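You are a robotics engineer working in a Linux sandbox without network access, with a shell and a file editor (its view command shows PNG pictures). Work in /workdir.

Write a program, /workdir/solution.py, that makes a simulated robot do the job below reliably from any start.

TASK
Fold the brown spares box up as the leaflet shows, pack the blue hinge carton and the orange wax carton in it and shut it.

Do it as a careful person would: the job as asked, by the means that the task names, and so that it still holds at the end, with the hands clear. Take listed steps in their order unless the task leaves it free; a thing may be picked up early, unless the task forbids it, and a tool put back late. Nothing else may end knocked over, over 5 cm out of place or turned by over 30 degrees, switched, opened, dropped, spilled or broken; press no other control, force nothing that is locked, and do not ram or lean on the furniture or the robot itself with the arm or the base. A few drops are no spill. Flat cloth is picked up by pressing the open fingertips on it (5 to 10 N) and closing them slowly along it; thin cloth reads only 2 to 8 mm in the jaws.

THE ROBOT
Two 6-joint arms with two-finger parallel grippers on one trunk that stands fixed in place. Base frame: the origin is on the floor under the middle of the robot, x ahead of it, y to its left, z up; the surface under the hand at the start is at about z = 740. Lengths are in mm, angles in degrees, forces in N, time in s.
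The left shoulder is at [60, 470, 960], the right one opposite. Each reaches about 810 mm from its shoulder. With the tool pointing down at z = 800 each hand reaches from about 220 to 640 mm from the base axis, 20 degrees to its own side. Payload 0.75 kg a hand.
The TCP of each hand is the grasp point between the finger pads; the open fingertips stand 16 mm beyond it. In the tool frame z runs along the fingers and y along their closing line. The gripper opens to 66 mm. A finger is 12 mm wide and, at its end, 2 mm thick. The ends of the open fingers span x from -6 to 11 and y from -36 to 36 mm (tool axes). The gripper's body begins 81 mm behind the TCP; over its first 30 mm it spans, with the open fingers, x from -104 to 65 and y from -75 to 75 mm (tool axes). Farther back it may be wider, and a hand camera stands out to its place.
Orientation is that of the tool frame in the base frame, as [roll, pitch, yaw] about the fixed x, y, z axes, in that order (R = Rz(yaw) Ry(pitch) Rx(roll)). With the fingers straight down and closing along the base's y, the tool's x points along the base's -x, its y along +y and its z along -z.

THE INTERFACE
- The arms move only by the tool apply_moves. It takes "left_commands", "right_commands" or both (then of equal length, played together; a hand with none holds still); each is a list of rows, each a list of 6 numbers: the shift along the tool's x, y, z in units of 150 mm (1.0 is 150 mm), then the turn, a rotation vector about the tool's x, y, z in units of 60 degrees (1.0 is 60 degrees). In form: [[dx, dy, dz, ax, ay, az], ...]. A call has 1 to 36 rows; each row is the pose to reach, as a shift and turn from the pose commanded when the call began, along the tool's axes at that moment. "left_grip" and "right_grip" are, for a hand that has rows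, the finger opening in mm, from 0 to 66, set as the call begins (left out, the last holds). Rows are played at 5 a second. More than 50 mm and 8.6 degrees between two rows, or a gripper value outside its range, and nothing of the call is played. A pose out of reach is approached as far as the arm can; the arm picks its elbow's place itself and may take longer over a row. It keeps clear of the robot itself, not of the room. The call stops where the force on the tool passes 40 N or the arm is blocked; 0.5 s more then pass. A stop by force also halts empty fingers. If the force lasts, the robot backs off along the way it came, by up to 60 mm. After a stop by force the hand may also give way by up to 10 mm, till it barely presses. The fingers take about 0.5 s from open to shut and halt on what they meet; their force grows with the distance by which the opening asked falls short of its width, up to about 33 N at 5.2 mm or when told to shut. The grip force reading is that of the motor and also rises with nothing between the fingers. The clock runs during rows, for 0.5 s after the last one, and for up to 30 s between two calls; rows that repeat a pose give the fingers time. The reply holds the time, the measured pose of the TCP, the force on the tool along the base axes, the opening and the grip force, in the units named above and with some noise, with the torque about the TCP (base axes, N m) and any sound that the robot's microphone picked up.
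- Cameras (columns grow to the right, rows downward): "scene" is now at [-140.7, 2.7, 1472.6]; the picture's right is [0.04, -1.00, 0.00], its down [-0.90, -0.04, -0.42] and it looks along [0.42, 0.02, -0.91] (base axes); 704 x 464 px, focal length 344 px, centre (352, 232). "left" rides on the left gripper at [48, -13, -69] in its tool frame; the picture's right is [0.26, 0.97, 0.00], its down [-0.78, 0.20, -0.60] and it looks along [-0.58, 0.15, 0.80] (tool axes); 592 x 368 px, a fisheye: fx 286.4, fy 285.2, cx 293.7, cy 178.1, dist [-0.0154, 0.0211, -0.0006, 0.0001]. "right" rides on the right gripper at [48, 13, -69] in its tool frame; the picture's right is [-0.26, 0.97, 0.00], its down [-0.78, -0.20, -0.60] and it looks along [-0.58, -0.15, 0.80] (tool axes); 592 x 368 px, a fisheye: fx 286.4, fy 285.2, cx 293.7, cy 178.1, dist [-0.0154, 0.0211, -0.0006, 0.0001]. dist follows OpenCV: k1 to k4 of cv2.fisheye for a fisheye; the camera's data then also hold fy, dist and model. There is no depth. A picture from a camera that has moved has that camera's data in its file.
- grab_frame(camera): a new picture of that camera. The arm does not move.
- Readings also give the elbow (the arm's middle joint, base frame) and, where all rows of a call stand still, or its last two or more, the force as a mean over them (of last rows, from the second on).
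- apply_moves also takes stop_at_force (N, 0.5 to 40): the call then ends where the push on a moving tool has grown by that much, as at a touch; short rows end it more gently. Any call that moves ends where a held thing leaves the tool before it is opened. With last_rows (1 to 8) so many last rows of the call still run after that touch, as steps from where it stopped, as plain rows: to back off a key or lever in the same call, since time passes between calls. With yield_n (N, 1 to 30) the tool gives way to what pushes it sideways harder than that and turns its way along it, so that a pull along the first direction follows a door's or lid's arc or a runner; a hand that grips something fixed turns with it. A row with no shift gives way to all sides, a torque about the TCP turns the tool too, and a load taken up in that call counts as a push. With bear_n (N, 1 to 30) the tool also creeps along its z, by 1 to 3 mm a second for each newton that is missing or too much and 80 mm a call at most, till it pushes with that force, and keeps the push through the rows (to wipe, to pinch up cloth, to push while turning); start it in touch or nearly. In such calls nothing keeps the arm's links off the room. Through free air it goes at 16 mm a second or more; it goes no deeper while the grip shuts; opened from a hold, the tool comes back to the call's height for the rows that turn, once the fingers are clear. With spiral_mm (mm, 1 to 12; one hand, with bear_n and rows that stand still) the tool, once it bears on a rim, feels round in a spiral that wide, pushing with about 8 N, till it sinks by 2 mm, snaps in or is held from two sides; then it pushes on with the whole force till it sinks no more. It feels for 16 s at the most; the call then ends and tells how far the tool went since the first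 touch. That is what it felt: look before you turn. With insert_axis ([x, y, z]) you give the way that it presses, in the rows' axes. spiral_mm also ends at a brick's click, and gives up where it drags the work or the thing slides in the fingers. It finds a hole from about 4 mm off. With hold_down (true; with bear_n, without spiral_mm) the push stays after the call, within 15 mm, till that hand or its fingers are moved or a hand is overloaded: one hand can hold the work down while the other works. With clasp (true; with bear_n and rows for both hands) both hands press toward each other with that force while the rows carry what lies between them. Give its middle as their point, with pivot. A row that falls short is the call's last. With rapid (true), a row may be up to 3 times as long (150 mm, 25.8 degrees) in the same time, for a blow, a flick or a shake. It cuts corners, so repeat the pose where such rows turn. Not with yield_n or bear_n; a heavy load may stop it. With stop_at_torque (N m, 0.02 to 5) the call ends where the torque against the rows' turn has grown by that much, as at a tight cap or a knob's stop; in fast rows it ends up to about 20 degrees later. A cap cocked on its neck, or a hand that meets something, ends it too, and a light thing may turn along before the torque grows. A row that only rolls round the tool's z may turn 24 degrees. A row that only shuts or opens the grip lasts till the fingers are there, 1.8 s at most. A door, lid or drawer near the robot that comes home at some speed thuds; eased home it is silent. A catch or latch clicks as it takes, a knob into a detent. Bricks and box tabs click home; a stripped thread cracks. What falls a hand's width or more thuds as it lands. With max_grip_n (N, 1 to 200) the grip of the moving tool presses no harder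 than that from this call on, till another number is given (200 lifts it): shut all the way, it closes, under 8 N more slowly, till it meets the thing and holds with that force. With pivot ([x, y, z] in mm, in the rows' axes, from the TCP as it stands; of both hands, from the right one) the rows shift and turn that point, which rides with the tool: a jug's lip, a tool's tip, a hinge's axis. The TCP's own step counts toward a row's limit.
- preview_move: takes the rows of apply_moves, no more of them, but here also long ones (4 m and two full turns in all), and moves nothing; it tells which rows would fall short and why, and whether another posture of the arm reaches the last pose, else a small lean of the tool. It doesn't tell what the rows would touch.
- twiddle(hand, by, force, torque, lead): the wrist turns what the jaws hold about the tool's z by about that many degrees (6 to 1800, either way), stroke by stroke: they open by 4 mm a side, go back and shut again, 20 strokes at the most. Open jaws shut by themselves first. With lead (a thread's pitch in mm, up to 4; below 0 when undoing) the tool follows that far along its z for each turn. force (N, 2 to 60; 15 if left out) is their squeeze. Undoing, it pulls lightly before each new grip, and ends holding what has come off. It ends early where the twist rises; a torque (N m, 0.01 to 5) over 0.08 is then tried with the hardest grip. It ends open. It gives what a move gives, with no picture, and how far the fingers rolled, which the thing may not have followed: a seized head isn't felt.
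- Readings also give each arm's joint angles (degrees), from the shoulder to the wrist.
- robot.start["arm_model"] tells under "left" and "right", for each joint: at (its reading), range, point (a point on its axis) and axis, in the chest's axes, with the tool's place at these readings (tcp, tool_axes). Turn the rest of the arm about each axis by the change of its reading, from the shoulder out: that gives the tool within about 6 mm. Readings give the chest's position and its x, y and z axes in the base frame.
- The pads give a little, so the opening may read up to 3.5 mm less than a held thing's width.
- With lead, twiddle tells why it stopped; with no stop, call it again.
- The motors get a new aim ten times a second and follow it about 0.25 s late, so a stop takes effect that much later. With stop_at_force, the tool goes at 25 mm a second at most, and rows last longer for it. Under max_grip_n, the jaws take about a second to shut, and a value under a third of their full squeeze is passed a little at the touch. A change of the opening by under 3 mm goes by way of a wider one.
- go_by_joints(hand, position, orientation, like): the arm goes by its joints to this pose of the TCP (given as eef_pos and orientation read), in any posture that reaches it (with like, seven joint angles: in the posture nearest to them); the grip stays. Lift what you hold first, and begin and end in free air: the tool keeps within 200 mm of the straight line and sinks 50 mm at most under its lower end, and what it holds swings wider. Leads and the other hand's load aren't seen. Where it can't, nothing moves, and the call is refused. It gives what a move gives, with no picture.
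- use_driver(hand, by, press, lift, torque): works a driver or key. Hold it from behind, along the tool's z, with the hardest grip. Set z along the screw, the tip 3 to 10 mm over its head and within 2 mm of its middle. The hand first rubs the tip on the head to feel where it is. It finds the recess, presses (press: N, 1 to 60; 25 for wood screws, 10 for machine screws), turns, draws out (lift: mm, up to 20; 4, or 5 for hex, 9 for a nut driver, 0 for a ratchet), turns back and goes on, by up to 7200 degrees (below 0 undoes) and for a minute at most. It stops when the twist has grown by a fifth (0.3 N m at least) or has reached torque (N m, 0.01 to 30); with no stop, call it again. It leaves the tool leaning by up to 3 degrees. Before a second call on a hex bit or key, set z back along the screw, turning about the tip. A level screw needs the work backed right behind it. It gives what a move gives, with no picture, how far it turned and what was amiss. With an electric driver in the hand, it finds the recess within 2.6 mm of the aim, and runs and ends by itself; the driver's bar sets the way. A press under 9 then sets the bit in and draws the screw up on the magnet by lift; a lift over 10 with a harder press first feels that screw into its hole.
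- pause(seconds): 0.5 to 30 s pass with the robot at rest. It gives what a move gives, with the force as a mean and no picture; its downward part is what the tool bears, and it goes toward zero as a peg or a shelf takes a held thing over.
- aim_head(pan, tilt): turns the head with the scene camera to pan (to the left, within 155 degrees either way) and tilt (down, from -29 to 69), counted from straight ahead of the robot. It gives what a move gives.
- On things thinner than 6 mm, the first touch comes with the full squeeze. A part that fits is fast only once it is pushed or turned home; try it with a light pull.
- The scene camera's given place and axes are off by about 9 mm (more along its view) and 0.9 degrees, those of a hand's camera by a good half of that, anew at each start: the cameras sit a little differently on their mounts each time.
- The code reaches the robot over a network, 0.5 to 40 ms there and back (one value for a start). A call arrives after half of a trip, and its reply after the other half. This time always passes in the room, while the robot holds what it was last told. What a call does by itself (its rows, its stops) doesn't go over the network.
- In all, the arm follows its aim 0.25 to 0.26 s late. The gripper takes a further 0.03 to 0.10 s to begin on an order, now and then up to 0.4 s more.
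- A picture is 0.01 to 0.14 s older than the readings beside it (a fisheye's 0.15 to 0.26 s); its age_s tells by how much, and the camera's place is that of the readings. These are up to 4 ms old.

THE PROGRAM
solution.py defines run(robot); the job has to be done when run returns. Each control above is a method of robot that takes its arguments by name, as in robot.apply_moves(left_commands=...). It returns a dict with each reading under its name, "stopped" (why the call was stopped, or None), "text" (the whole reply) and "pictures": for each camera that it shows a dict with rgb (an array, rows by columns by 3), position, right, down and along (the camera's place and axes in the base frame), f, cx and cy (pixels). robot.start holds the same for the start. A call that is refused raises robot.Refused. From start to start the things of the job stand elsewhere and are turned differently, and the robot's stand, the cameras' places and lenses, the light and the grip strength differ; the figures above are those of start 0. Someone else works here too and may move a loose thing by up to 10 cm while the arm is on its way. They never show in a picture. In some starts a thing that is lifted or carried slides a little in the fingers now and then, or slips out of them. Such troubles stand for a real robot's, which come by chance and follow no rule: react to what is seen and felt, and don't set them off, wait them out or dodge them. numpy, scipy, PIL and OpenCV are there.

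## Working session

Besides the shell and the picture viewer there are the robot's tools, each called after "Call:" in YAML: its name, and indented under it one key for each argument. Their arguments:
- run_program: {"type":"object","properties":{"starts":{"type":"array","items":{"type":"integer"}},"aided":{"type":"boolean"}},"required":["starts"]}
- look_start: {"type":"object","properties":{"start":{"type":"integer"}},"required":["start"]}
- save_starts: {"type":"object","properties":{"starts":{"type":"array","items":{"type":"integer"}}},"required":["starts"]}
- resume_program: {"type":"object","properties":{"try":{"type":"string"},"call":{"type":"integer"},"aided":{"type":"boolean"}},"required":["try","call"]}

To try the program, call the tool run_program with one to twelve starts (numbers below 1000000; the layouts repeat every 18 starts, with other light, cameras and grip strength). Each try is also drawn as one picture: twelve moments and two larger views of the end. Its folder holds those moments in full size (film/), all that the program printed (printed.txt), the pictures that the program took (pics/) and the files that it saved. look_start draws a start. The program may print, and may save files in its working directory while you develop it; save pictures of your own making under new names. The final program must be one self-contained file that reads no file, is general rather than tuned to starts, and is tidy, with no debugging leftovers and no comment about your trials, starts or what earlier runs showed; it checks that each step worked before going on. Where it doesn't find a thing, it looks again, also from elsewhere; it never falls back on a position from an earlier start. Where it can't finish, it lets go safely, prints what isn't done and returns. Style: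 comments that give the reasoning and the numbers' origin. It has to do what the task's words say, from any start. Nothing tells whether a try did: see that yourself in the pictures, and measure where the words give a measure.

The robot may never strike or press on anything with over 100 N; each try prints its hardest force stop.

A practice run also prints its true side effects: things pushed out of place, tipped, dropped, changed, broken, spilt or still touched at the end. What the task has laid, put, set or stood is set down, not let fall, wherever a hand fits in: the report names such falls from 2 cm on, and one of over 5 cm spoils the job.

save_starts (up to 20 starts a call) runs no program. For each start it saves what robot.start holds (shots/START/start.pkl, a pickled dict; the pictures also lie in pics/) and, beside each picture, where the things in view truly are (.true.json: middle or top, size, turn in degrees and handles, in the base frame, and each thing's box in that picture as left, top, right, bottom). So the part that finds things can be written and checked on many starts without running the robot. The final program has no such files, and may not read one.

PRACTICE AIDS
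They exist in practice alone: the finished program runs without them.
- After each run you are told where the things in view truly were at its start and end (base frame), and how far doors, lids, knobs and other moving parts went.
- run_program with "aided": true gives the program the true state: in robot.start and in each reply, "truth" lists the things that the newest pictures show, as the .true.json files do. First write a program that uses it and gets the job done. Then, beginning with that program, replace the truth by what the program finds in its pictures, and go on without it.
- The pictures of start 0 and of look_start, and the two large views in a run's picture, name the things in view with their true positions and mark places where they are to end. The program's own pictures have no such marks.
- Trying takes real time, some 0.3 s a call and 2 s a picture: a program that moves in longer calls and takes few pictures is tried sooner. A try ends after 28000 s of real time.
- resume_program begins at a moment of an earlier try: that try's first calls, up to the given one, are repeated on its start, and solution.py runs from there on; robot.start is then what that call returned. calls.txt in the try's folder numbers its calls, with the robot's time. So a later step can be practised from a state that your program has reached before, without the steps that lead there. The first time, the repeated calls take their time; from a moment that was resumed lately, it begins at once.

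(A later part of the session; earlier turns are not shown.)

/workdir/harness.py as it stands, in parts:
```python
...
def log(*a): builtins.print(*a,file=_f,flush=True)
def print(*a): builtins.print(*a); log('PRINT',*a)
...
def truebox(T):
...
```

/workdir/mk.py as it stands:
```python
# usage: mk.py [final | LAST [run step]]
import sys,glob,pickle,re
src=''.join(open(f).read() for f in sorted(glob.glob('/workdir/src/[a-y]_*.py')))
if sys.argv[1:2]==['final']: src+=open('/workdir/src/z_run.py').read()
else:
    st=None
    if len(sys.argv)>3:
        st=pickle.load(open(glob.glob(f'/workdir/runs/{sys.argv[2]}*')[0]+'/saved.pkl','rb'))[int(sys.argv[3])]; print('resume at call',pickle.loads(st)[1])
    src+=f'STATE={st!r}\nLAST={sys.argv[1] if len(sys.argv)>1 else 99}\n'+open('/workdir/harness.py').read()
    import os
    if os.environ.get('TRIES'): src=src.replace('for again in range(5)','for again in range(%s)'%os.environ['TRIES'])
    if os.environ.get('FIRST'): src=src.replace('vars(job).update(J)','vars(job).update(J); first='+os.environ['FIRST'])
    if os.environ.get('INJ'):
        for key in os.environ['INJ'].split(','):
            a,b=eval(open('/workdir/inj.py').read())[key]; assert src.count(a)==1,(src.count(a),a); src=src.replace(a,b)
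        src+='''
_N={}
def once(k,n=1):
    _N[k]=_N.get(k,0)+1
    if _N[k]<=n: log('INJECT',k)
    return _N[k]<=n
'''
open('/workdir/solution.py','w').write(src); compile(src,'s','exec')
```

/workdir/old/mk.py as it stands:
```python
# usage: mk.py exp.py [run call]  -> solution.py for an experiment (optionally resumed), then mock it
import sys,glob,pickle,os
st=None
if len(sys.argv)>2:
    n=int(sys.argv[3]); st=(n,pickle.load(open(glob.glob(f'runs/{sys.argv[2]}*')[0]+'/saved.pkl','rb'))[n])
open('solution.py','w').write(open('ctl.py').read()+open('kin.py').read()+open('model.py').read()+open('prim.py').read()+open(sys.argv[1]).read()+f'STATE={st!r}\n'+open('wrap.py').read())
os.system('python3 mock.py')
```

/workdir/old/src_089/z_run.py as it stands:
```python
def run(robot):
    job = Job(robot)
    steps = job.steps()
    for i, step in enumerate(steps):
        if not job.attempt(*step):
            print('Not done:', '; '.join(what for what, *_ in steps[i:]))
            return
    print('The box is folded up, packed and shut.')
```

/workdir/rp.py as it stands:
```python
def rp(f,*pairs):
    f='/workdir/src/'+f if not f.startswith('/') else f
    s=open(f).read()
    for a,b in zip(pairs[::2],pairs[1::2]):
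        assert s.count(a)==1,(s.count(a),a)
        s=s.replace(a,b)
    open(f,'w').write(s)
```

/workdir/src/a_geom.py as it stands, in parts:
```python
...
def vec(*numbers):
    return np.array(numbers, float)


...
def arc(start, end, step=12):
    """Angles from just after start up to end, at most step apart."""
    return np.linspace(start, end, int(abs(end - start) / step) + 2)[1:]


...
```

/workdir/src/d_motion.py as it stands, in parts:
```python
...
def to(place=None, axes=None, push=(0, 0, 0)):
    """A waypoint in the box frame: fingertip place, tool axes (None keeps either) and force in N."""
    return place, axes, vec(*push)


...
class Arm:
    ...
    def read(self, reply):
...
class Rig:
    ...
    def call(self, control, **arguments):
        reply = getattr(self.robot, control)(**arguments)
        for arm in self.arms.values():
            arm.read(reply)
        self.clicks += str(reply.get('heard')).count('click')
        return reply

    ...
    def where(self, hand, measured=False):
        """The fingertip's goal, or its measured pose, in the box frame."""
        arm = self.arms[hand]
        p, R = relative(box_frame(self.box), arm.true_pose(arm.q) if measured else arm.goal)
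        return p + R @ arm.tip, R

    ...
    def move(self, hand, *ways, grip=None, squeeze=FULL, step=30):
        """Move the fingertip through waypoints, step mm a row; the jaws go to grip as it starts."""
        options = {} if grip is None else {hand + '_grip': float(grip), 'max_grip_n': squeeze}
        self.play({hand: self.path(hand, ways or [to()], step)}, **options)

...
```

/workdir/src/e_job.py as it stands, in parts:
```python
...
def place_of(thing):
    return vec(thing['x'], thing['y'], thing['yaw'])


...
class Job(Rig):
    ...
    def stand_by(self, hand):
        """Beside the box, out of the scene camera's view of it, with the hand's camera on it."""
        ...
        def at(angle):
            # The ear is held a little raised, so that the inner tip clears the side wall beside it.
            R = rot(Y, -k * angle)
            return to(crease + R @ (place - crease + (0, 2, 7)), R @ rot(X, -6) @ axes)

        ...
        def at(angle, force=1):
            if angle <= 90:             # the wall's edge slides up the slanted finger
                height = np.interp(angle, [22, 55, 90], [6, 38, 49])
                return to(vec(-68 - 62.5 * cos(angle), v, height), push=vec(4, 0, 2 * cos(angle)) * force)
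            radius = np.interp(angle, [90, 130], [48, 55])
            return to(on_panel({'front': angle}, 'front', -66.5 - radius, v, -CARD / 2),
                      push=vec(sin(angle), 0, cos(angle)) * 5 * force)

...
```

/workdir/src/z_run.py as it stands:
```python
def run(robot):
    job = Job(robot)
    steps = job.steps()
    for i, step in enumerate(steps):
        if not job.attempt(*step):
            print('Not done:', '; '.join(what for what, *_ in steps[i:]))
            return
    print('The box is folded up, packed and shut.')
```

View /workdir/v/ends.png

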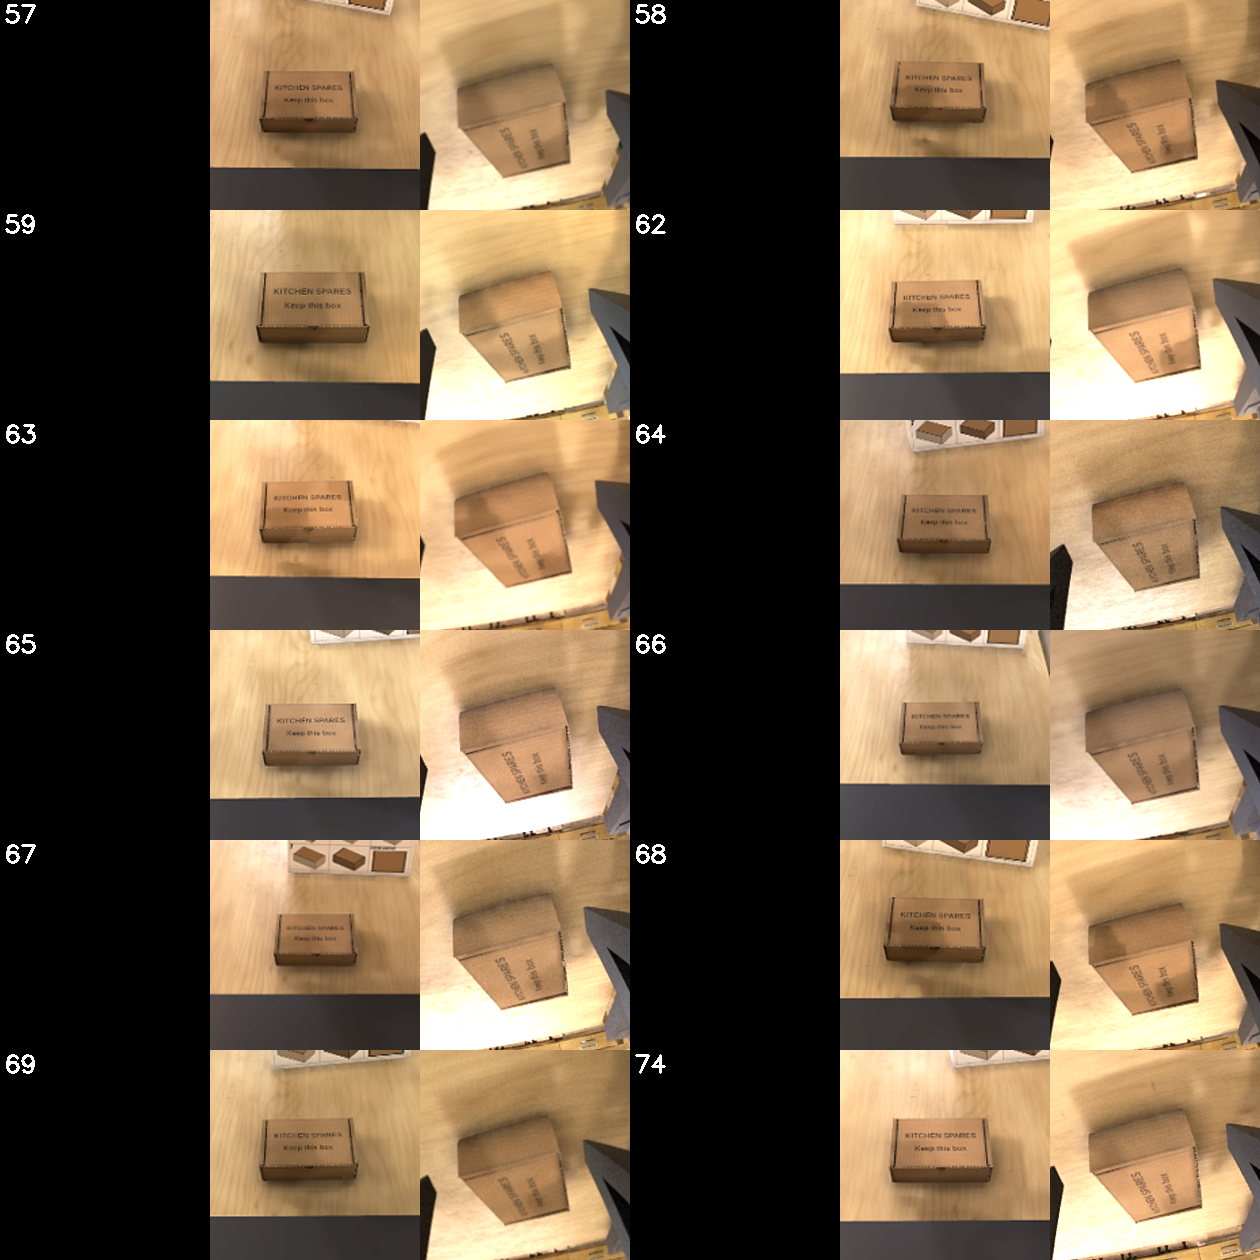

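View /workdir/runs/096_start68/film.png

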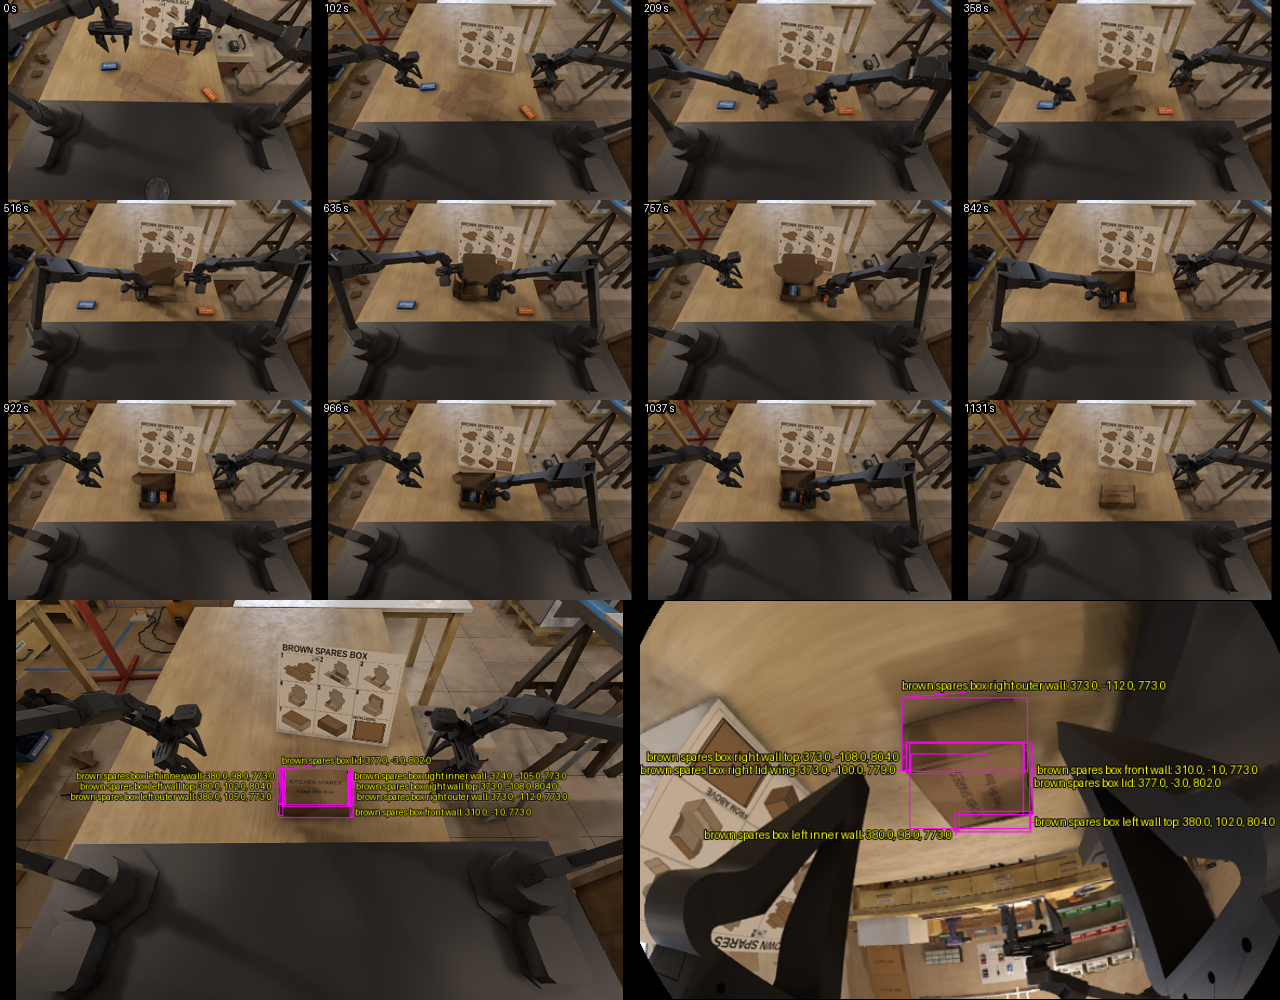

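```bash
cd /workdir && python3 - <<'EOF'
import glob,numpy as np,cv2
T=[]
for d in sorted(glob.glob('runs/096_*')):
    im=cv2.imread(sorted(glob.glob(d+'/pics/*_scene.png'))[-3])
    r=np.clip(cv2.resize(im[130:300,270:440],(210,210),interpolation=cv2.INTER_CUBIC)*1.4,0,255).astype(np.uint8); cv2.putText(r,d.split('start')[1],(4,22),0,.8,(255,255,255),2); T.append(r)
cv2.imwrite('v/open.png',np.vstack([np.hstack(T[:6]),np.hstack(T[6:])]))
F=sorted(glob.glob('runs/096_start68/pics/*.png'))[-16:-8]; print(F)
T=[]
for f in F:
    im=cv2.imread(f); im=im[130:300,270:440] if 'scene' in f else im[0:330,130:460]
    T.append(np.clip(cv2.resize(im,(320,320),interpolation=cv2.INTER_CUBIC)*1.4,0,255).astype(np.uint8))
cv2.imwrite('v/w68.png',np.vstack([np.hstack(T[0::2]),np.hstack(T[1::2])]))
EOF
```

```text
['runs/096_start68/pics/584_left.png', 'runs/096_start68/pics/585_right.png', 'runs/096_start68/pics/590_scene.png', 'runs/096_start68/pics/591_right.png', 'runs/096_start68/pics/596_scene.png', 'runs/096_start68/pics/597_left.png', 'runs/096_start68/pics/608_scene.png', 'runs/096_start68/pics/609_left.png']
```

View /workdir/v/open.png

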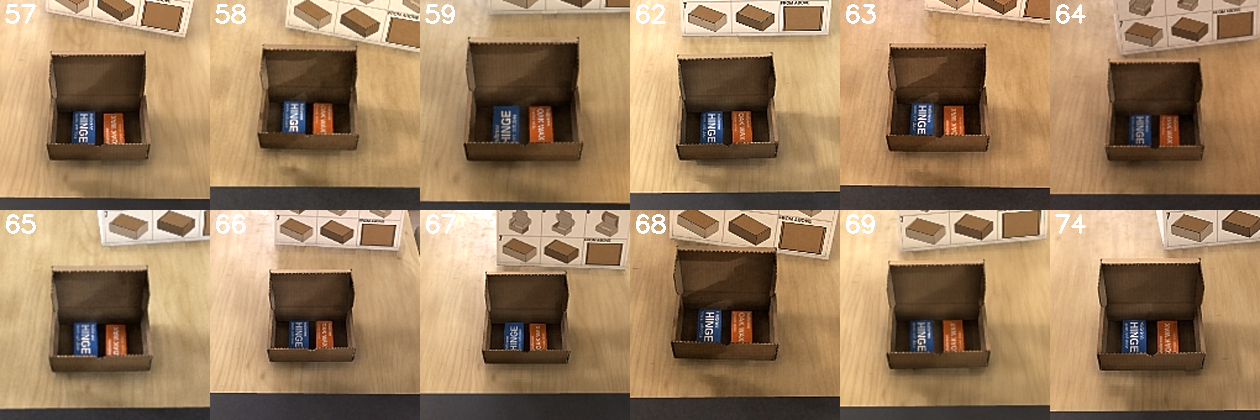

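View /workdir/v/w68.png

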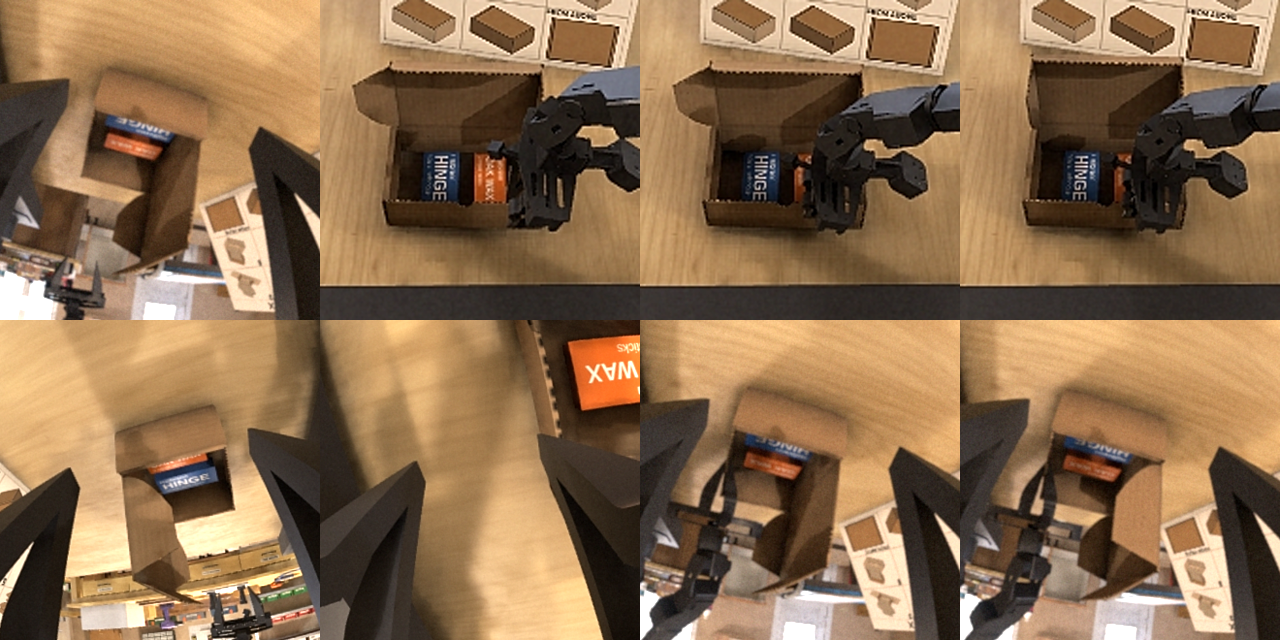

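```bash
cd /workdir && cmp solution.py runs/096_start68/solution.py && cp solution.py old/solution_096.py && rm -rf old/src_096 && cp -r src old/src_096 && python3 mk.py 99
```

```text
(no output)
```

Call:
run_program:
  starts: [68]
  aided: true

```text
start 68: the program ran to its end; ended at 421 s after 246 calls; force stops 0; side effects: none; picture: runs/097_start68/film.png
truly, at the start (base frame, mm): brown spares box middle [295.0, 38.0, 741.0], turned -115.0 degrees; blue hinge carton middle [473.0, 330.0, 749.0], turned 97.0 degrees; brown spares box inside top [299.0, 36.0, 743.0], turned -115.0 degrees; orange wax carton middle [275.0, -303.0, 749.0], turned -147.0 degrees; brown spares box right back ear middle [326.0, -125.0, 741.0], turned to 0.0 degrees (shut 90.0, open 0.0); brown spares box right outer wall middle [236.0, -89.0, 741.0], turned to 0.0 degrees (shut 90.0, open 0.0); brown spares box right lid wing middle [422.0, -154.0, 741.0], turned to 0.0 degrees (shut 90.0, open 0.0); brown spares box right wall top middle [222.0, -121.0, 741.0], turned to 0.0 degrees (shut 90.0, open 0.0); brown spares box right inner wall middle [207.0, -152.0, 741.0], turned to 0.0 degrees (shut 90.0, open 0.0); brown spares box back wall middle [384.0, -4.0, 741.0], turned to -0.0 degrees (shut 90.0, open 0.0); brown spares box left outer wall middle [354.0, 165.0, 741.0], turned to 0.0 degrees (shut 90.0, open 0.0); brown spares box left front ear middle [264.0, 201.0, 741.0], turned to -0.0 degrees (shut 90.0, open 0.0); brown spares box left wall top middle [368.0, 196.0, 741.0], turned to 0.0 degrees (shut 90.0, open 0.0); brown spares box left inner wall middle [383.0, 227.0, 741.0], turned to 0.0 degrees (shut 90.0, open 0.0); brown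 spares box lid middle [472.0, -44.0, 741.0], turned to -0.0 degrees (shut 90.0, open 0.0); brown spares box right front ear middle [151.0, -44.0, 741.0], turned to -0.0 degrees (shut 90.0, open 0.0)
truly, at the end (base frame, mm): brown spares box middle [386.0, 26.0, 751.0], turned -61.0 degrees; blue hinge carton middle [330.0, 436.0, 749.0], turned 89.0 degrees; brown spares box inside top [390.0, 28.0, 752.0], turned -61.0 degrees; orange wax carton middle [283.0, -295.0, 749.0], turned -90.0 degrees; brown spares box left inner wall middle [286.0, 209.0, 751.0], turned to 0.0 degrees (shut 90.0, open 0.0); brown spares box left back ear middle [405.0, 190.0, 748.0], turned to 0.3 degrees (shut 90.0, open 0.0); brown spares box left wall top middle [302.0, 179.0, 751.0], turned to 0.0 degrees (shut 90.0, open 0.0); brown spares box right front ear middle [380.0, -123.0, 795.0], turned to -40.7 degrees (shut 90.0, open 0.0); brown spares box left lid wing middle [498.0, 225.0, 766.0], turned to 0.3 degrees (shut 90.0, open 0.0); brown spares box left outer wall middle [319.0, 149.0, 751.0], turned to 0.0 degrees (shut 90.0, open 0.0); brown spares box left front ear middle [257.0, 100.0, 795.0], turned to -40.7 degrees (shut 90.0, open 0.0); brown spares box right inner wall middle [487.0, -157.0, 752.0], turned to -0.0 degrees (shut 90.0, open 0.0); brown spares box right wall top middle [470.0, -127.0, 751.0], turned to 0.9 degrees (shut 90.0, open 0.0); brown spares box right outer wall middle [454.0, -97.0, 751.0], turned to 0.0 degrees (shut 90.0, open 0.0); brown spares box back wall middle [471.0, 73.0, 748.0], turned to 19.3 degrees (shut 90.0, open 0.0); brown spares box lid middle [554.0, 118.0, 766.0], turned to -0.7 degrees (shut 90.0, open 0.0)
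truly, parts that move: brown spares box right back ear turns from 90 (shut) to 0 (open) degrees: 0 at the start, 0 to 32.7 on the way, 11.9 at the end; brown spares box right outer wall turns from 90 (shut) to 0 (open) degrees: 0 at the start, 0 to 0.4 on the way, 0 at the end; brown spares box right lid wing turns from 90 (shut) to 0 (open) degrees: 0 at the start, 0 to 0.2 on the way, 0.2 at the end; brown spares box right wall top turns from 90 (shut) to 0 (open) degrees: 0 at the start, 0 to 1.1 on the way, 0.9 at the end; brown spares box right inner wall turns from 90 (shut) to 0 (open) degrees: 0 at the start, 0 to 0 on the way, -0 at the end; brown spares box back wall turns from 90 (shut) to 0 (open) degrees: -0 at the start, -0 to 21.8 on the way, 19.3 at the end; brown spares box left outer wall turns from 90 (shut) to 0 (open) degrees: 0 at the start, 0 to 0.7 on the way, 0 at the end; brown spares box left front ear turns from 90 (shut) to 0 (open) degrees: -0 at the start, -71.8 to 0.8 on the way, -40.7 at the end
Trying to fold up the front wall: the front fold stands at only 14 degrees
Trying to fold up the front wall: the right hand cannot reach [ 590. -152.  885.]
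Trying to fold up the front wall: the right hand cannot reach [ 571. -137.  881.]
Trying to fold up the front wall: the right hand cannot reach [ 571. -136.  881.]
Trying to fold up the front wall: the right hand cannot reach [ 570. -136.  881.]
gave up fold up the front wall
```

```bash
cd /workdir && grep -A2 "^CAL" runs/097_start68/log.txt; sed -n '/^STEP 5/,$p' runs/097_start68/log.txt | cut -c1-170 | head -75
```

```text
CAL [297.   42.1 -23.9] [295.3  37.5 -24.7] [ 6.1 -1.1 -4.3 -1.1  0.3 -0.5]
    [-1.4 -0.4  0.5  0.8  1.5  2.9  0.5  0.6 -1.   0.1  5.9  5.7 -0.2 -0.2 -0.3]
    [ 0.7 -0.2 -0.   0.8 -2.6 -0.9 -0.  -0.4 -0.3 -0.5  0.1 -2.5  0.7 -0.2 -0.2]
STEP 5 start the front wall after call 117 t=189
#118 let_go:9 L[17 90 73] e[-1.2 -0.6 -1.3] F[4 -11 -8] w0.0/23 |
#119~hover:3 R[-88 -104 73] e[0.5 1.4 0.3] F[11 7 -6] w66.1/0 |
LOOK3 #122 [313.9  23.6  19.8] err [1.9 5.2 0.9]
#123 crank:12 R[-88 -106 3] e[-0.1 -0.4 -0.5] F[-1 -1 21] w65.8/0 |
#124 crank:14 R[-88 -108 2] e[ 0.1 -2.4 -1. ] F[-4 -6 20] w60.5/10 | y=17
#125 crank:15 R[-88 -107 3] e[ 0.3 -1.6 -0.4] F[-12 -11 23] w59.5/10 | rfe=32
#126 crank:18 R[-86 -106 52] e[ 1.6  0.  -0.9] F[12 7 -5] w65.5/0 | rfe=8
#127~hover:3 R[-96 -136 75] e[ 0.6  0.2 -0.7] F[11 8 -4] w65.5/0 |
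LOOK4 #130 [314.8  23.   19.8] err [2.4 4.6 1.1] rfe=15/8
#131 take_ear:10 R[-97 -136 5] e[-0.3  0.5 -0.7] F[1 0 5] w65.5/0 |
#132 take_ear:11 R[-97 -135 4] e[-0.4  0.7 -0.9] F[-1 1 5] w54.2/33 | x=314 y=19 back=20
#133 drag:8 R[-81 -139 7] e[-1.2  0.2  0.1] F[-10 -7 3] w54.2/34 | x=348 y=14 yaw=12
#134~press:5 L[18 90 74] e[ 0.1  0.6 -0.5] F[-6 8 3] w0.0/23 |
#135 press:10 L[11 63 3] e[-0.8 -1.5  0.5] F[-6 9 26] w0.0/23 | rfe=11
#136 start_wall:17 R[-91 -136 21] e[-0.8 -1.6 -1.6] F[13 9 -9] w54.2/34 | rfe=18 front=23
#137 start_wall:18 R[-91 -136 21] e[-0.7 -1.8 -1.5] F[-3 -2 0] w66.1/0 | rfe=12
#138 start_wall:20 R[-61 -125 95] e[-0.2  0.2 -1.2] F[1 1 -7] w66.1/0 |
LOOK5 #141 [352.   19.5  13.1] err [3.  6.3 0.9] front=23/23 rfe=13/12
STEP 6 fold up the front wall after call 141 t=227
#142 press:10 L[7 65 4] e[-0.4 -1.9  0.6] F[-4 8 24] w0.0/23 |
#143~fold_front:19 R[-92 -148 63] e[-0.2  2.  -0.5] F[10 7 -5] w0.0/23 |
#144 fold_front:20 R[-94 -150 4] e[-2.2 -0.2  1.3] F[-1 -1 18] w0.0/24 | rfe=-0 front=0
#145 fold_front:21 R[-92 -150 62] e[-0.2  0.2 -1.4] F[1 1 -8] w0.0/23 | rfe=6 front=10
#146~fold_front:23 R[-132 -41 70] e[-0.9  0.6  0.1] F[-7 -7 4] w66.1/0 |
#147 fold_front:24 R[-132 -41 7] e[-0.6  0.8  0.6] F[-6 -5 6] w65.8/0 |
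#148 fold_front:25 R[-56 -47 51] e[11.5 -5.2  2.4] F[-9 -7 4] w66.1/0 | x=376 y=21 yaw=23 front=15
LOOK6 #151 [377.6  27.7  24.1] err [1.6 6.3 0.7] front=14/15 rfe=13/6
PRINT Trying to fold up the front wall: the front fold stands at only 14 degrees
BYJ 152 right back_off
#154 back_off:14 R[-57 -41 52] e[-0.2 -0.5 -0.4] F[-2 -1 -3] w66.1/0 |
#155 back_off:15 R[-58 -40 110] e[-1.1  0.3  0.1] F[0 1 -8] w66.1/0 |
#156~stand_by:7 R[-154 -279 190] e[ 1.2 -0.5 -0.3] F[11 -1 -1] w66.1/0 |
BYJ 156 left back_off
LOOK7 #161 [378.8  26.6  24.2] err [2.8 5.2 0.8] front=14/15 rfe=13/6
#162 press:10 L[4 67 3] e[11.  -1.4  0.5] F[2 4 19] w0.0/23 |
#163~fold_front:19 R[-91 -150 64] e[0.8 0.  1.2] F[-11 -2 2] w0.0/26 |
#164 fold_front:20 R[-95 -151 4] e[-3.1 -1.1  1.1] F[-3 -2 21] w0.0/26 | rfe=-0 front=0
#165 fold_front:21 R[-93 -150 63] e[-0.6  0.1 -0.3] F[0 0 -8] w0.0/26 | rfe=6 front=9
#166~fold_front:23 R[-133 -42 70] e[-1.2 -0.4 -0. ] F[-11 -4 4] w66.1/0 |
#167 fold_front:24 R[-134 -41 7] e[-2.1  1.2  1.3] F[-10 -4 8] w65.8/0 |
#168 fold_front:25 R[-69 -36 50] e[-1.5  5.7  0.9] F[-18 -2 5] w66.1/0 | x=386 y=26 yaw=27 front=77
LOOK8 #171 [387.1  33.5  27.9] err [1.3 7.1 0.6] front=75/77 rfe=13/6
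#172 fold_front:29 R[-33 -36 39] e[-4.6  6.5 -2.7] F[-23 -4 6] w66.1/0 | rfe=-0 front=135
#173 fold_front:29 R[-24 -35 29] e[-6.8  6.7  2.7] F[-25 -7 16] w66.1/0 | lfe=-39 rfe=-39 front=150
#175 fold_front:31 R[-99 -73 91] e[ 0.9 -0.8  0.8] F[13 3 -6] w66.1/0 | yaw=28 lfe=-35 rfe=-35 front=93
#175 fold_front:32 R[-99 -73 91] e[-141.3  157.4  -34.7] F[13 3 -6] w66.1/0 |
PRINT Trying to fold up the front wall: the right hand cannot reach [ 590. -152.  885.]
BYJ 176 right back_off
#178 back_off:14 R[-66 -75 91] e[-0.   0.   0.1] F[3 0 -1] w66.1/0 |
#179 back_off:15 R[-66 -75 112] e[ 0.5 -0.1  1.5] F[0 0 -7] w66.1/0 |
#180~stand_by:7 R[-183 -270 191] e[ 0.8 -1.3  0.9] F[11 -2 -1] w66.1/0 |
BYJ 180 left back_off
LOOK9 #185 [389.7  31.7  29.2] err [2.7 5.1 1.1] front=93/93 lfe=0/-35 rfe=13/-35
#186 press:10 L[2 68 3] e[15.4 -1.9  0.4] F[2 3 19] w0.0/23 |
#187~fold_front:23 R[-82 -40 112] e[-1.6  1.8 -1.7] F[-15 -4 0] w66.1/0 |
#188 fold_front:24 R[-82 -41 49] e[-1.3  0.9 -0.6] F[0 1 4] w66.1/0 |
#189 fold_front:25 R[-62 -46 51] e[ 5.7 -4.2  2.1] F[-16 -2 3] w66.1/0 | front=98
LOOK10 #192 [389.2  32.2  29.2] err [2.2 5.8 1.1] front=98/98 lfe=0/-35 rfe=13/-35
#193 fold_front:29 R[-26 -45 38] e[ 2.2 -3.3 -3.7] F[-20 -3 4] w66.1/0 | front=142
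#194 fold_front:29 R[-18 -41 26] e[-1.1  1.  -0.3] F[-23 -4 10] w66.1/1 | lfe=-68 rfe=-68 front=158
#196 fold_front:31 R[-99 -72 90] e[ 1.3 -0.4  0.4] F[14 3 -6] w66.1/0 | x=387 lfe=-39 rfe=-39 front=95
#196 fold_front:32 R[-99 -72 90] e[-123.1  138.1  -30.7] F[14 3 -6] w66.1/0 |
PRINT Trying to fold up the front wall: the right hand cannot reach [ 571. -137.  881.]
BYJ 197 right back_off
#199 back_off:14 R[-66 -73 91] e[0.2 0.  0.5] F[1 0 -1] w66.1/0 |
#200 back_off:15 R[-65 -73 110] e[ 0.9 -0.1 -0.1] F[-1 0 -8] w66.1/0 |
#201~stand_by:7 R[-191 -262 190] e[ 0.9  0.1 -0.5] F[11 -2 -1] w66.1/0 |
BYJ 201 left back_off
LOOK11 #206 [389.6  31.3  29.4] err [2.4 4.9 1.2] front=95/95 lfe=0/-39 rfe=13/-39
#207 press:10 L[2 68 4] e[15.4 -2.5  0.6] F[3 2 18] w0.0/23 |
#208~fold_front:23 R[-80 -41 113] e[-1.6  1.1 -1.4] F[-16 -3 0] w66.1/0 |
#209 fold_front:24 R[-79 -41 51] e[-0.   0.6  0.4] F[3 1 5] w66.1/0 |
#210 fold_front:25 R[-62 -46 50] e[ 6.2 -4.4  1.4] F[-16 -3 3] w66.1/0 | front=98
LOOK12 #213 [388.6  32.7  29.4] err [1.4 6.3 1.2] front=98/98 lfe=0/-39 rfe=13/-39
```

View /workdir/runs/097_start68/film.png

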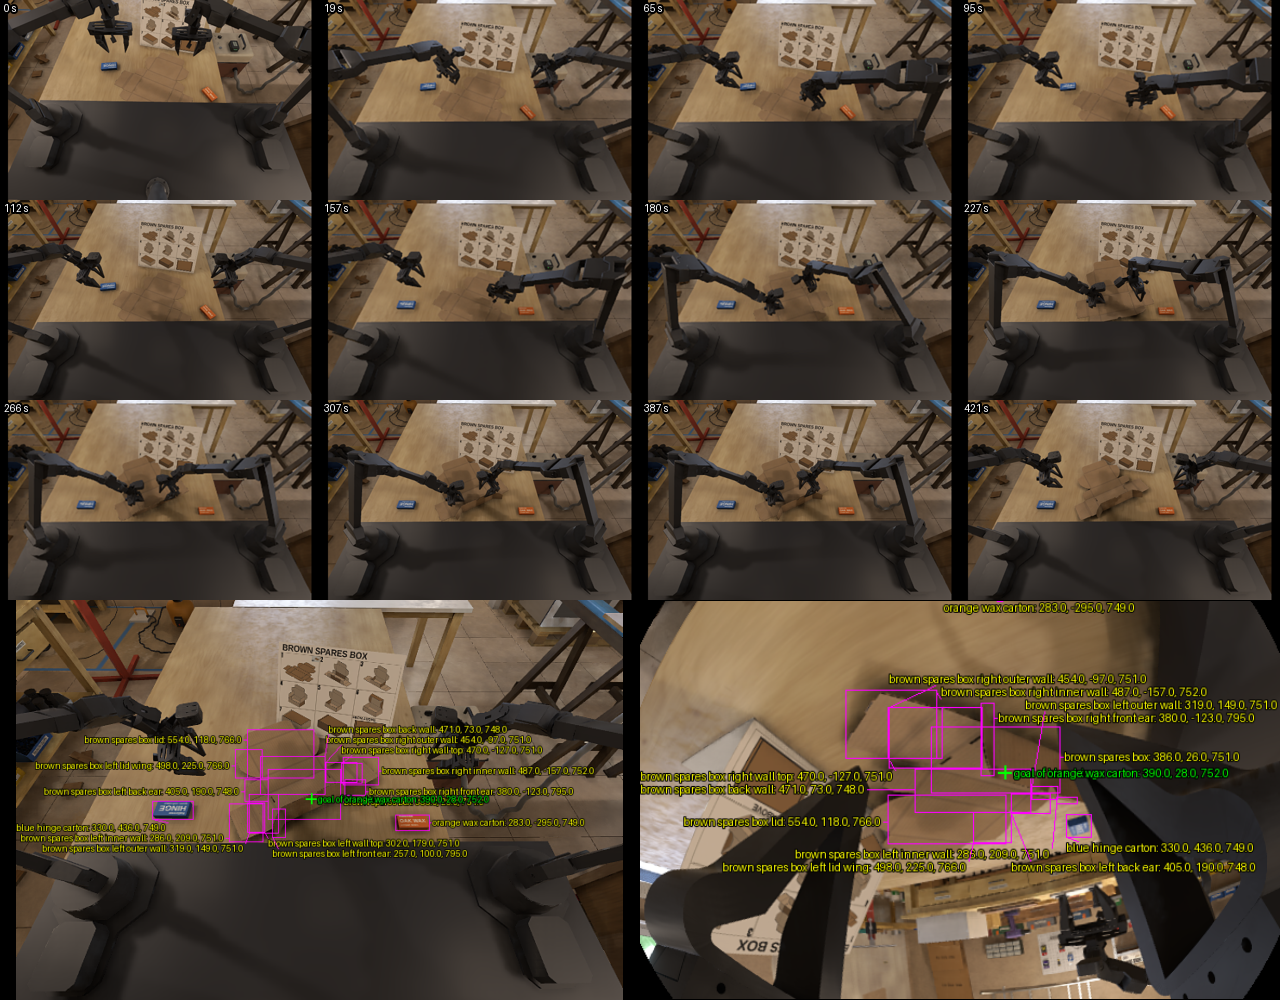

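```bash
cd /workdir && python3 - <<'EOF'
from rp import rp
rp('e_job.py', "        self.move(hand, to(vec(60, -250, 130)))\n", "        self.stand_by(hand)\n")
s=open('inj.py').read().rstrip()[:-1]
s+='''
'slowfront':("        self.move(hand, *map(at, arc(start, 90, 10)))\\n",
"""        for a in arc(start, 90, 10): self.move(hand, at(a)); self.call('grab_frame',camera='scene'); b=truebox(self.robot.T.values()); log('   A',a,'->',place_of(b),b['front'],b['tilt'],'L',self.where('left',True)[0],self.robot.last['left_ft_force'])
"""),
}'''
open('inj.py','w').write(s)
EOF
for d in runs/08[5-8]_* runs/090_*; do grep -h -B8 -m1 "fold_front:25" $d/log.txt 2>/dev/null | grep -E "press:10|fold_front:2[145]" | cut -d' ' -f3- | tr '\n' ' ' | sed 's/w[0-9.]*\/[0-9]*//g; s/  */ /g' | cut -c1-250; echo; done | grep . | tail -16; INJ=slowfront TRIES=1 python3 mk.py 7 097_start68 6
```

```text
L[9 68 3] e[ 1.5 -0.2 -0.1] F[-2 7 24] | R[-92 -148 62] e[-0.3 1.6 -1.2] F[-2 -1 -7] | rfe=6 front=10 R[-133 -42 7] e[-1.4 -0.4 1.4] F[-8 -7 9] | x=349 R[-70 -37 51] e[-2.2 4.7 1.8] F[-15 -6 5] | x=362 y=17 yaw=17 front=74 
L[12 65 3] e[ 0.4 -1. -0.1] F[-6 9 24] | R[-91 -151 62] e[ 1.4 -0.6 -1.3] F[0 0 -8] | front=10 rfe=6 R[-132 -41 9] e[-0.2 0.8 3.1] F[-9 -9 13] | R[-70 -37 51] e[-1.7 5.3 1.9] F[-15 -4 3] | x=362 y=21 yaw=17 front=74 
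L[10 63 3] e[ 0.6 -0.9 -0.2] F[-7 12 27] | R[-90 -150 63] e[ 2.1 0. -0.5] F[0 0 -7] | rfe=6 front=10 R[-133 -40 7] e[-1.1 1.7 0.7] F[-6 -5 6] | R[-68 -38 49] e[0. 4.1 0.1] F[-13 -5 3] | x=358 yaw=18 front=79 
R[-92 -153 65] e[ 0.5 -3. 1.9] F[-1 -1 -8] | rfe=6 front=10 R[-133 -42 7] e[-1.1 -0.4 1.4] F[-7 -6 6] | R[-56 -48 49] e[12. -6.4 0.1] F[-11 -7 3] | x=362 yaw=16 front=16 
L[10 66 3] e[-0.2 -1.7 0.3] F[-5 9 25] | y=18 R[-91 -152 63] e[ 1.4 -1.6 -0.3] F[-1 -1 -7] | rfe=6 front=10 R[-131 -41 7] e[0.6 0.6 0.7] F[-6 -7 10] | R[-70 -37 51] e[-1.7 4.9 2. ] F[-16 -5 4] | x=364 y=22 yaw=18 front=76 
L[8 65 4] e[-0.2 -1.2 0.9] F[-6 9 24] | R[-92 -150 66] e[ 0.4 -0.3 2.8] F[0 0 -8] | rfe=6 front=10 R[-131 -44 7] e[ 1. -1.7 1.1] F[-8 -8 11] | R[-68 -37 52] e[0.3 5. 2.9] F[-15 -5 6] | x=366 y=20 yaw=15 front=79 
L[12 63 3] e[ 0.3 -0.6 0.3] F[-6 12 24] | R[-91 -151 65] e[ 0.5 -1.2 2.3] F[0 -1 -8] | rfe=6 front=10 R[-131 -43 8] e[ 0.5 -1.3 2. ] F[-10 -10 12] | R[-69 -37 51] e[-1.2 5.5 2.3] F[-15 -6 4] | x=366 y=22 yaw=17 front=76 
L[10 63 4] e[ 0.5 -1.8 0.8] F[-3 6 22] | R[-92 -151 63] e[-0.5 -1. -0.3] F[0 0 -7] | rfe=6 front=10 R[-131 -41 8] e[0.3 1.2 2.2] F[-5 -5 8] | R[-69 -35 52] e[-0.7 6.6 2.8] F[-14 -4 4] | x=362 y=28 yaw=17 front=77 
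L[12 62 3] e[-0.2 -0.5 -0.1] F[-3 9 25] | R[-93 -153 61] e[-1.4 -2.9 -1.7] F[-1 0 -8] | rfe=6 front=10 R[-132 -42 7] e[-0.6 0.1 0.6] F[-7 -8 9] | R[-70 -37 51] e[-2. 4.6 2. ] F[-14 -6 3] | x=361 yaw=16 front=80 
L[10 65 4] e[ 0.3 -0.3 0.7] F[-5 12 27] | R[-93 -150 62] e[-1. -0.3 -0.8] F[-2 -1 -8] | rfe=6 front=10 R[-133 -42 7] e[-1.8 0.4 1.2] F[-8 -8 9] | R[-70 -36 52] e[-1.8 6. 2.7] F[-17 -6 6] | x=362 y=22 yaw=17 front=73 
R[-91 -149 64] e[1.1 0.9 1. ] F[1 1 -7] | rfe=6 front=10 R[-131 -41 7] e[0.7 1.3 0.8] F[-7 -7 8] | R[-55 -48 50] e[12.6 -5.8 1.2] F[-9 -6 3] | x=360 yaw=16 front=16 
L[6 68 4] e[ 1. -0.3 1. ] F[-4 9 26] | x=347 R[-91 -151 64] e[ 0.5 -1.3 1.1] F[-1 -1 -6] | rfe=6 front=10 R[-133 -42 7] e[-1.3 0.2 0.5] F[-7 -6 8] | R[-68 -37 51] e[-0.3 5. 2.2] F[-14 -4 3] | x=355 y=23 yaw=16 front=80 
L[11 66 4] e[ 0.9 -1.1 1.2] F[-2 6 22] | R[-93 -151 64] e[-0.7 -1. 1.2] F[-2 1 -8] | front=10 rfe=6 R[-132 -43 7] e[-0.2 -0.7 1. ] F[-6 -5 7] | R[-69 -37 49] e[-1.1 5.2 0.3] F[-15 -5 4] | x=358 y=22 yaw=17 front=76 
L[10 65 3] e[ 0.1 -0.9 0. ] F[-7 11 25] | R[-90 -151 63] e[ 2. -1.2 0.1] F[-1 0 -7] | front=10 rfe=6 R[-132 -41 7] e[-0.5 1. 1.5] F[-8 -6 9] | x=345 R[-69 -39 50] e[-0.9 3.4 0.7] F[-14 -5 3] | x=356 y=22 yaw=18 front=76 
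L[12 64 3] e[ 0.5 -0.8 -0.3] F[-4 9 22] | R[-91 -150 62] e[ 1.3 -0.2 -0.8] F[0 1 -8] | front=10 rfe=6 R[-131 -41 10] e[0.7 1.4 3.5] F[-10 -9 14] | R[-70 -36 50] e[-2.5 5.6 1.4] F[-14 -5 5] | x=363 y=24 yaw=18 front=71 
L[8 66 3] e[-0.6 0.5 -0.3] F[-5 9 22] | R[-92 -149 63] e[-0.4 0.6 0.3] F[0 0 -7] | rfe=6 front=10 R[-132 -41 6] e[-0.4 0.9 0.4] F[-6 -6 5] | R[-70 -37 50] e[-1.7 5.3 1. ] F[-14 -4 6] | x=362 y=21 yaw=18 front=73 back=20 
resume at call 141
```

Call:
resume_program:
  try: "097_start68"
  call: 141
  aided: true

```text
start 68: the program ran to its end; ended at 238 s after 8 calls; force stops 0; side effects: spares box is still touched; spares box front is still touched; picture: runs/098_start68/film.png
truly, at the start (base frame, mm): brown spares box middle [295.0, 38.0, 741.0], turned -115.0 degrees; blue hinge carton middle [473.0, 330.0, 749.0], turned 97.0 degrees; brown spares box inside top [299.0, 36.0, 743.0], turned -115.0 degrees; orange wax carton middle [275.0, -303.0, 749.0], turned -147.0 degrees; brown spares box right back ear middle [326.0, -125.0, 741.0], turned to 0.0 degrees (shut 90.0, open 0.0); brown spares box right outer wall middle [236.0, -89.0, 741.0], turned to 0.0 degrees (shut 90.0, open 0.0); brown spares box right lid wing middle [422.0, -154.0, 741.0], turned to 0.0 degrees (shut 90.0, open 0.0); brown spares box right wall top middle [222.0, -121.0, 741.0], turned to 0.0 degrees (shut 90.0, open 0.0); brown spares box right inner wall middle [207.0, -152.0, 741.0], turned to 0.0 degrees (shut 90.0, open 0.0); brown spares box back wall middle [384.0, -4.0, 741.0], turned to -0.0 degrees (shut 90.0, open 0.0); brown spares box left outer wall middle [354.0, 165.0, 741.0], turned to 0.0 degrees (shut 90.0,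 open 0.0); brown spares box left front ear middle [264.0, 201.0, 741.0], turned to -0.0 degrees (shut 90.0, open 0.0); brown spares box left wall top middle [368.0, 196.0, 741.0], turned to 0.0 degrees (shut 90.0, open 0.0); brown spares box left inner wall middle [383.0, 227.0, 741.0], turned to 0.0 degrees (shut 90.0, open 0.0); brown spares box lid middle [472.0, -44.0, 741.0], turned to -0.0 degrees (shut 90.0, open 0.0); brown spares box right front ear middle [151.0, -44.0, 741.0], turned to -0.0 degrees (shut 90.0, open 0.0)
truly, at the end (base frame, mm): brown spares box middle [350.0, 13.0, 741.0], turned -78.0 degrees; blue hinge carton middle [330.0, 436.0, 749.0], turned 89.0 degrees; brown spares box inside top [354.0, 14.0, 743.0], turned -78.0 degrees; orange wax carton middle [283.0, -295.0, 749.0], turned -90.0 degrees; brown spares box front wall middle [254.0, -7.0, 747.0], turned to 9.4 degrees (shut 90.0, open 0.0); brown spares box left outer wall middle [320.0, 150.0, 742.0], turned to 0.6 degrees (shut 90.0, open 0.0); brown spares box right front ear middle [284.0, -139.0, 750.0], turned to 6.2 degrees (shut 90.0, open 0.0); brown spares box left wall top middle [313.0, 184.0, 742.0], turned to 0.1 degrees (shut 90.0, open 0.0); brown spares box left back ear middle [414.0, 165.0, 752.0], turned to 0.4 degrees (shut 90.0, open 0.0); brown spares box back wall middle [444.0, 34.0, 752.0], turned to 20.0 degrees (shut 90.0, open 0.0); brown spares box left front ear middle [227.0, 125.0, 747.0], turned to 0.8 degrees (shut 90.0, open 0.0); brown spares box right outer wall middle [379.0, -124.0, 741.0], turned to 0.1 degrees (shut 90.0, open 0.0); brown spares box left inner wall middle [305.0, 218.0, 743.0], turned to 0.0 degrees (shut 90.0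, open 0.0); brown spares box right wall top middle [387.0, -158.0, 742.0], turned to -0.0 degrees (shut 90.0, open 0.0); brown spares box left lid wing middle [508.0, 171.0, 786.0], turned to 0.4 degrees (shut 90.0, open 0.0); brown spares box right inner wall middle [394.0, -191.0, 742.0], turned to -0.0 degrees (shut 90.0, open 0.0)
truly, parts that move: brown spares box right back ear turns from 90 (shut) to 0 (open) degrees: 0 at the start, 0 to 32.7 on the way, 12.4 at the end; brown spares box right outer wall turns from 90 (shut) to 0 (open) degrees: 0 at the start, 0 to 0.1 on the way, 0.1 at the end; brown spares box right lid wing turns from 90 (shut) to 0 (open) degrees: 0 at the start, 0 to 0.2 on the way, 0.2 at the end; brown spares box right wall top turns from 90 (shut) to 0 (open) degrees: 0 at the start, 0 to 0 on the way, -0 at the end; brown spares box right inner wall turns from 90 (shut) to 0 (open) degrees: 0 at the start, 0 to 0 on the way, -0 at the end; brown spares box back wall turns from 90 (shut) to 0 (open) degrees: -0 at the start, -0 to 21.8 on the way, 20 at the end; brown spares box left outer wall turns from 90 (shut) to 0 (open) degrees: 0 at the start, 0 to 0.7 on the way, 0.6 at the end; brown spares box left front ear turns from 90 (shut) to 0 (open) degrees: -0 at the start, -0 to 0.8 on the way, 0.8 at the end
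left',True)[0],self.robot.last['left_ft_force'])
                                                         ~~~~~~~~~^^^^^^^^^^^^^^^^^^^^^^^^^^^^^
  File "solution.py", line 725, in call
    arm.read(reply)
    ~~~~~~~~^^^^^^^
  File "solution.py", line 674, in read
    self.stated = (vec(*reply[self.hand + '_eef_pos']),
                        ~~~~~^^^^^^^^^^^^^^^^^^^^^^^^
KeyError: 'left_eef_pos'
```

```bash
cd /workdir && cut -c1-150 runs/098_start68/log.txt | head -40
```

```text
STEP 6 fold up the front wall after call 141 t=227
#142 press:10 L[7 65 4] e[-0.4 -2.   0.7] F[-4 7 24] w0.0/23 | x=349 y=13 yaw=12 rfe=12 back=20 front=23 rbe=12
#143~fold_front:19 R[-92 -148 62] e[-0.4  1.8 -0.9] F[10 7 -6] w0.0/23 |
#144 fold_front:20 R[-94 -150 4] e[-2.4 -0.5  1. ] F[0 -1 18] w0.0/22 | rfe=-0 front=0
#145 fold_front:21 R[-92 -150 61] e[-0.2  0.1 -1.8] F[-1 1 -8] w0.0/23 | rfe=6 front=10
#146~fold_front:23 R[-132 -41 70] e[-0.8  0.5 -0.4] F[-7 -7 4] w66.1/0 |
#147 fold_front:24 R[-132 -40 7] e[-0.6  1.8  0.7] F[-7 -8 8] w65.8/0 |
#148 fold_front:25 R[-129 -39 7] e[-1.9  3.2  0.8] F[-16 -10 8] w66.1/0 |
PEAK MB 99 cpu 0.719532968
```

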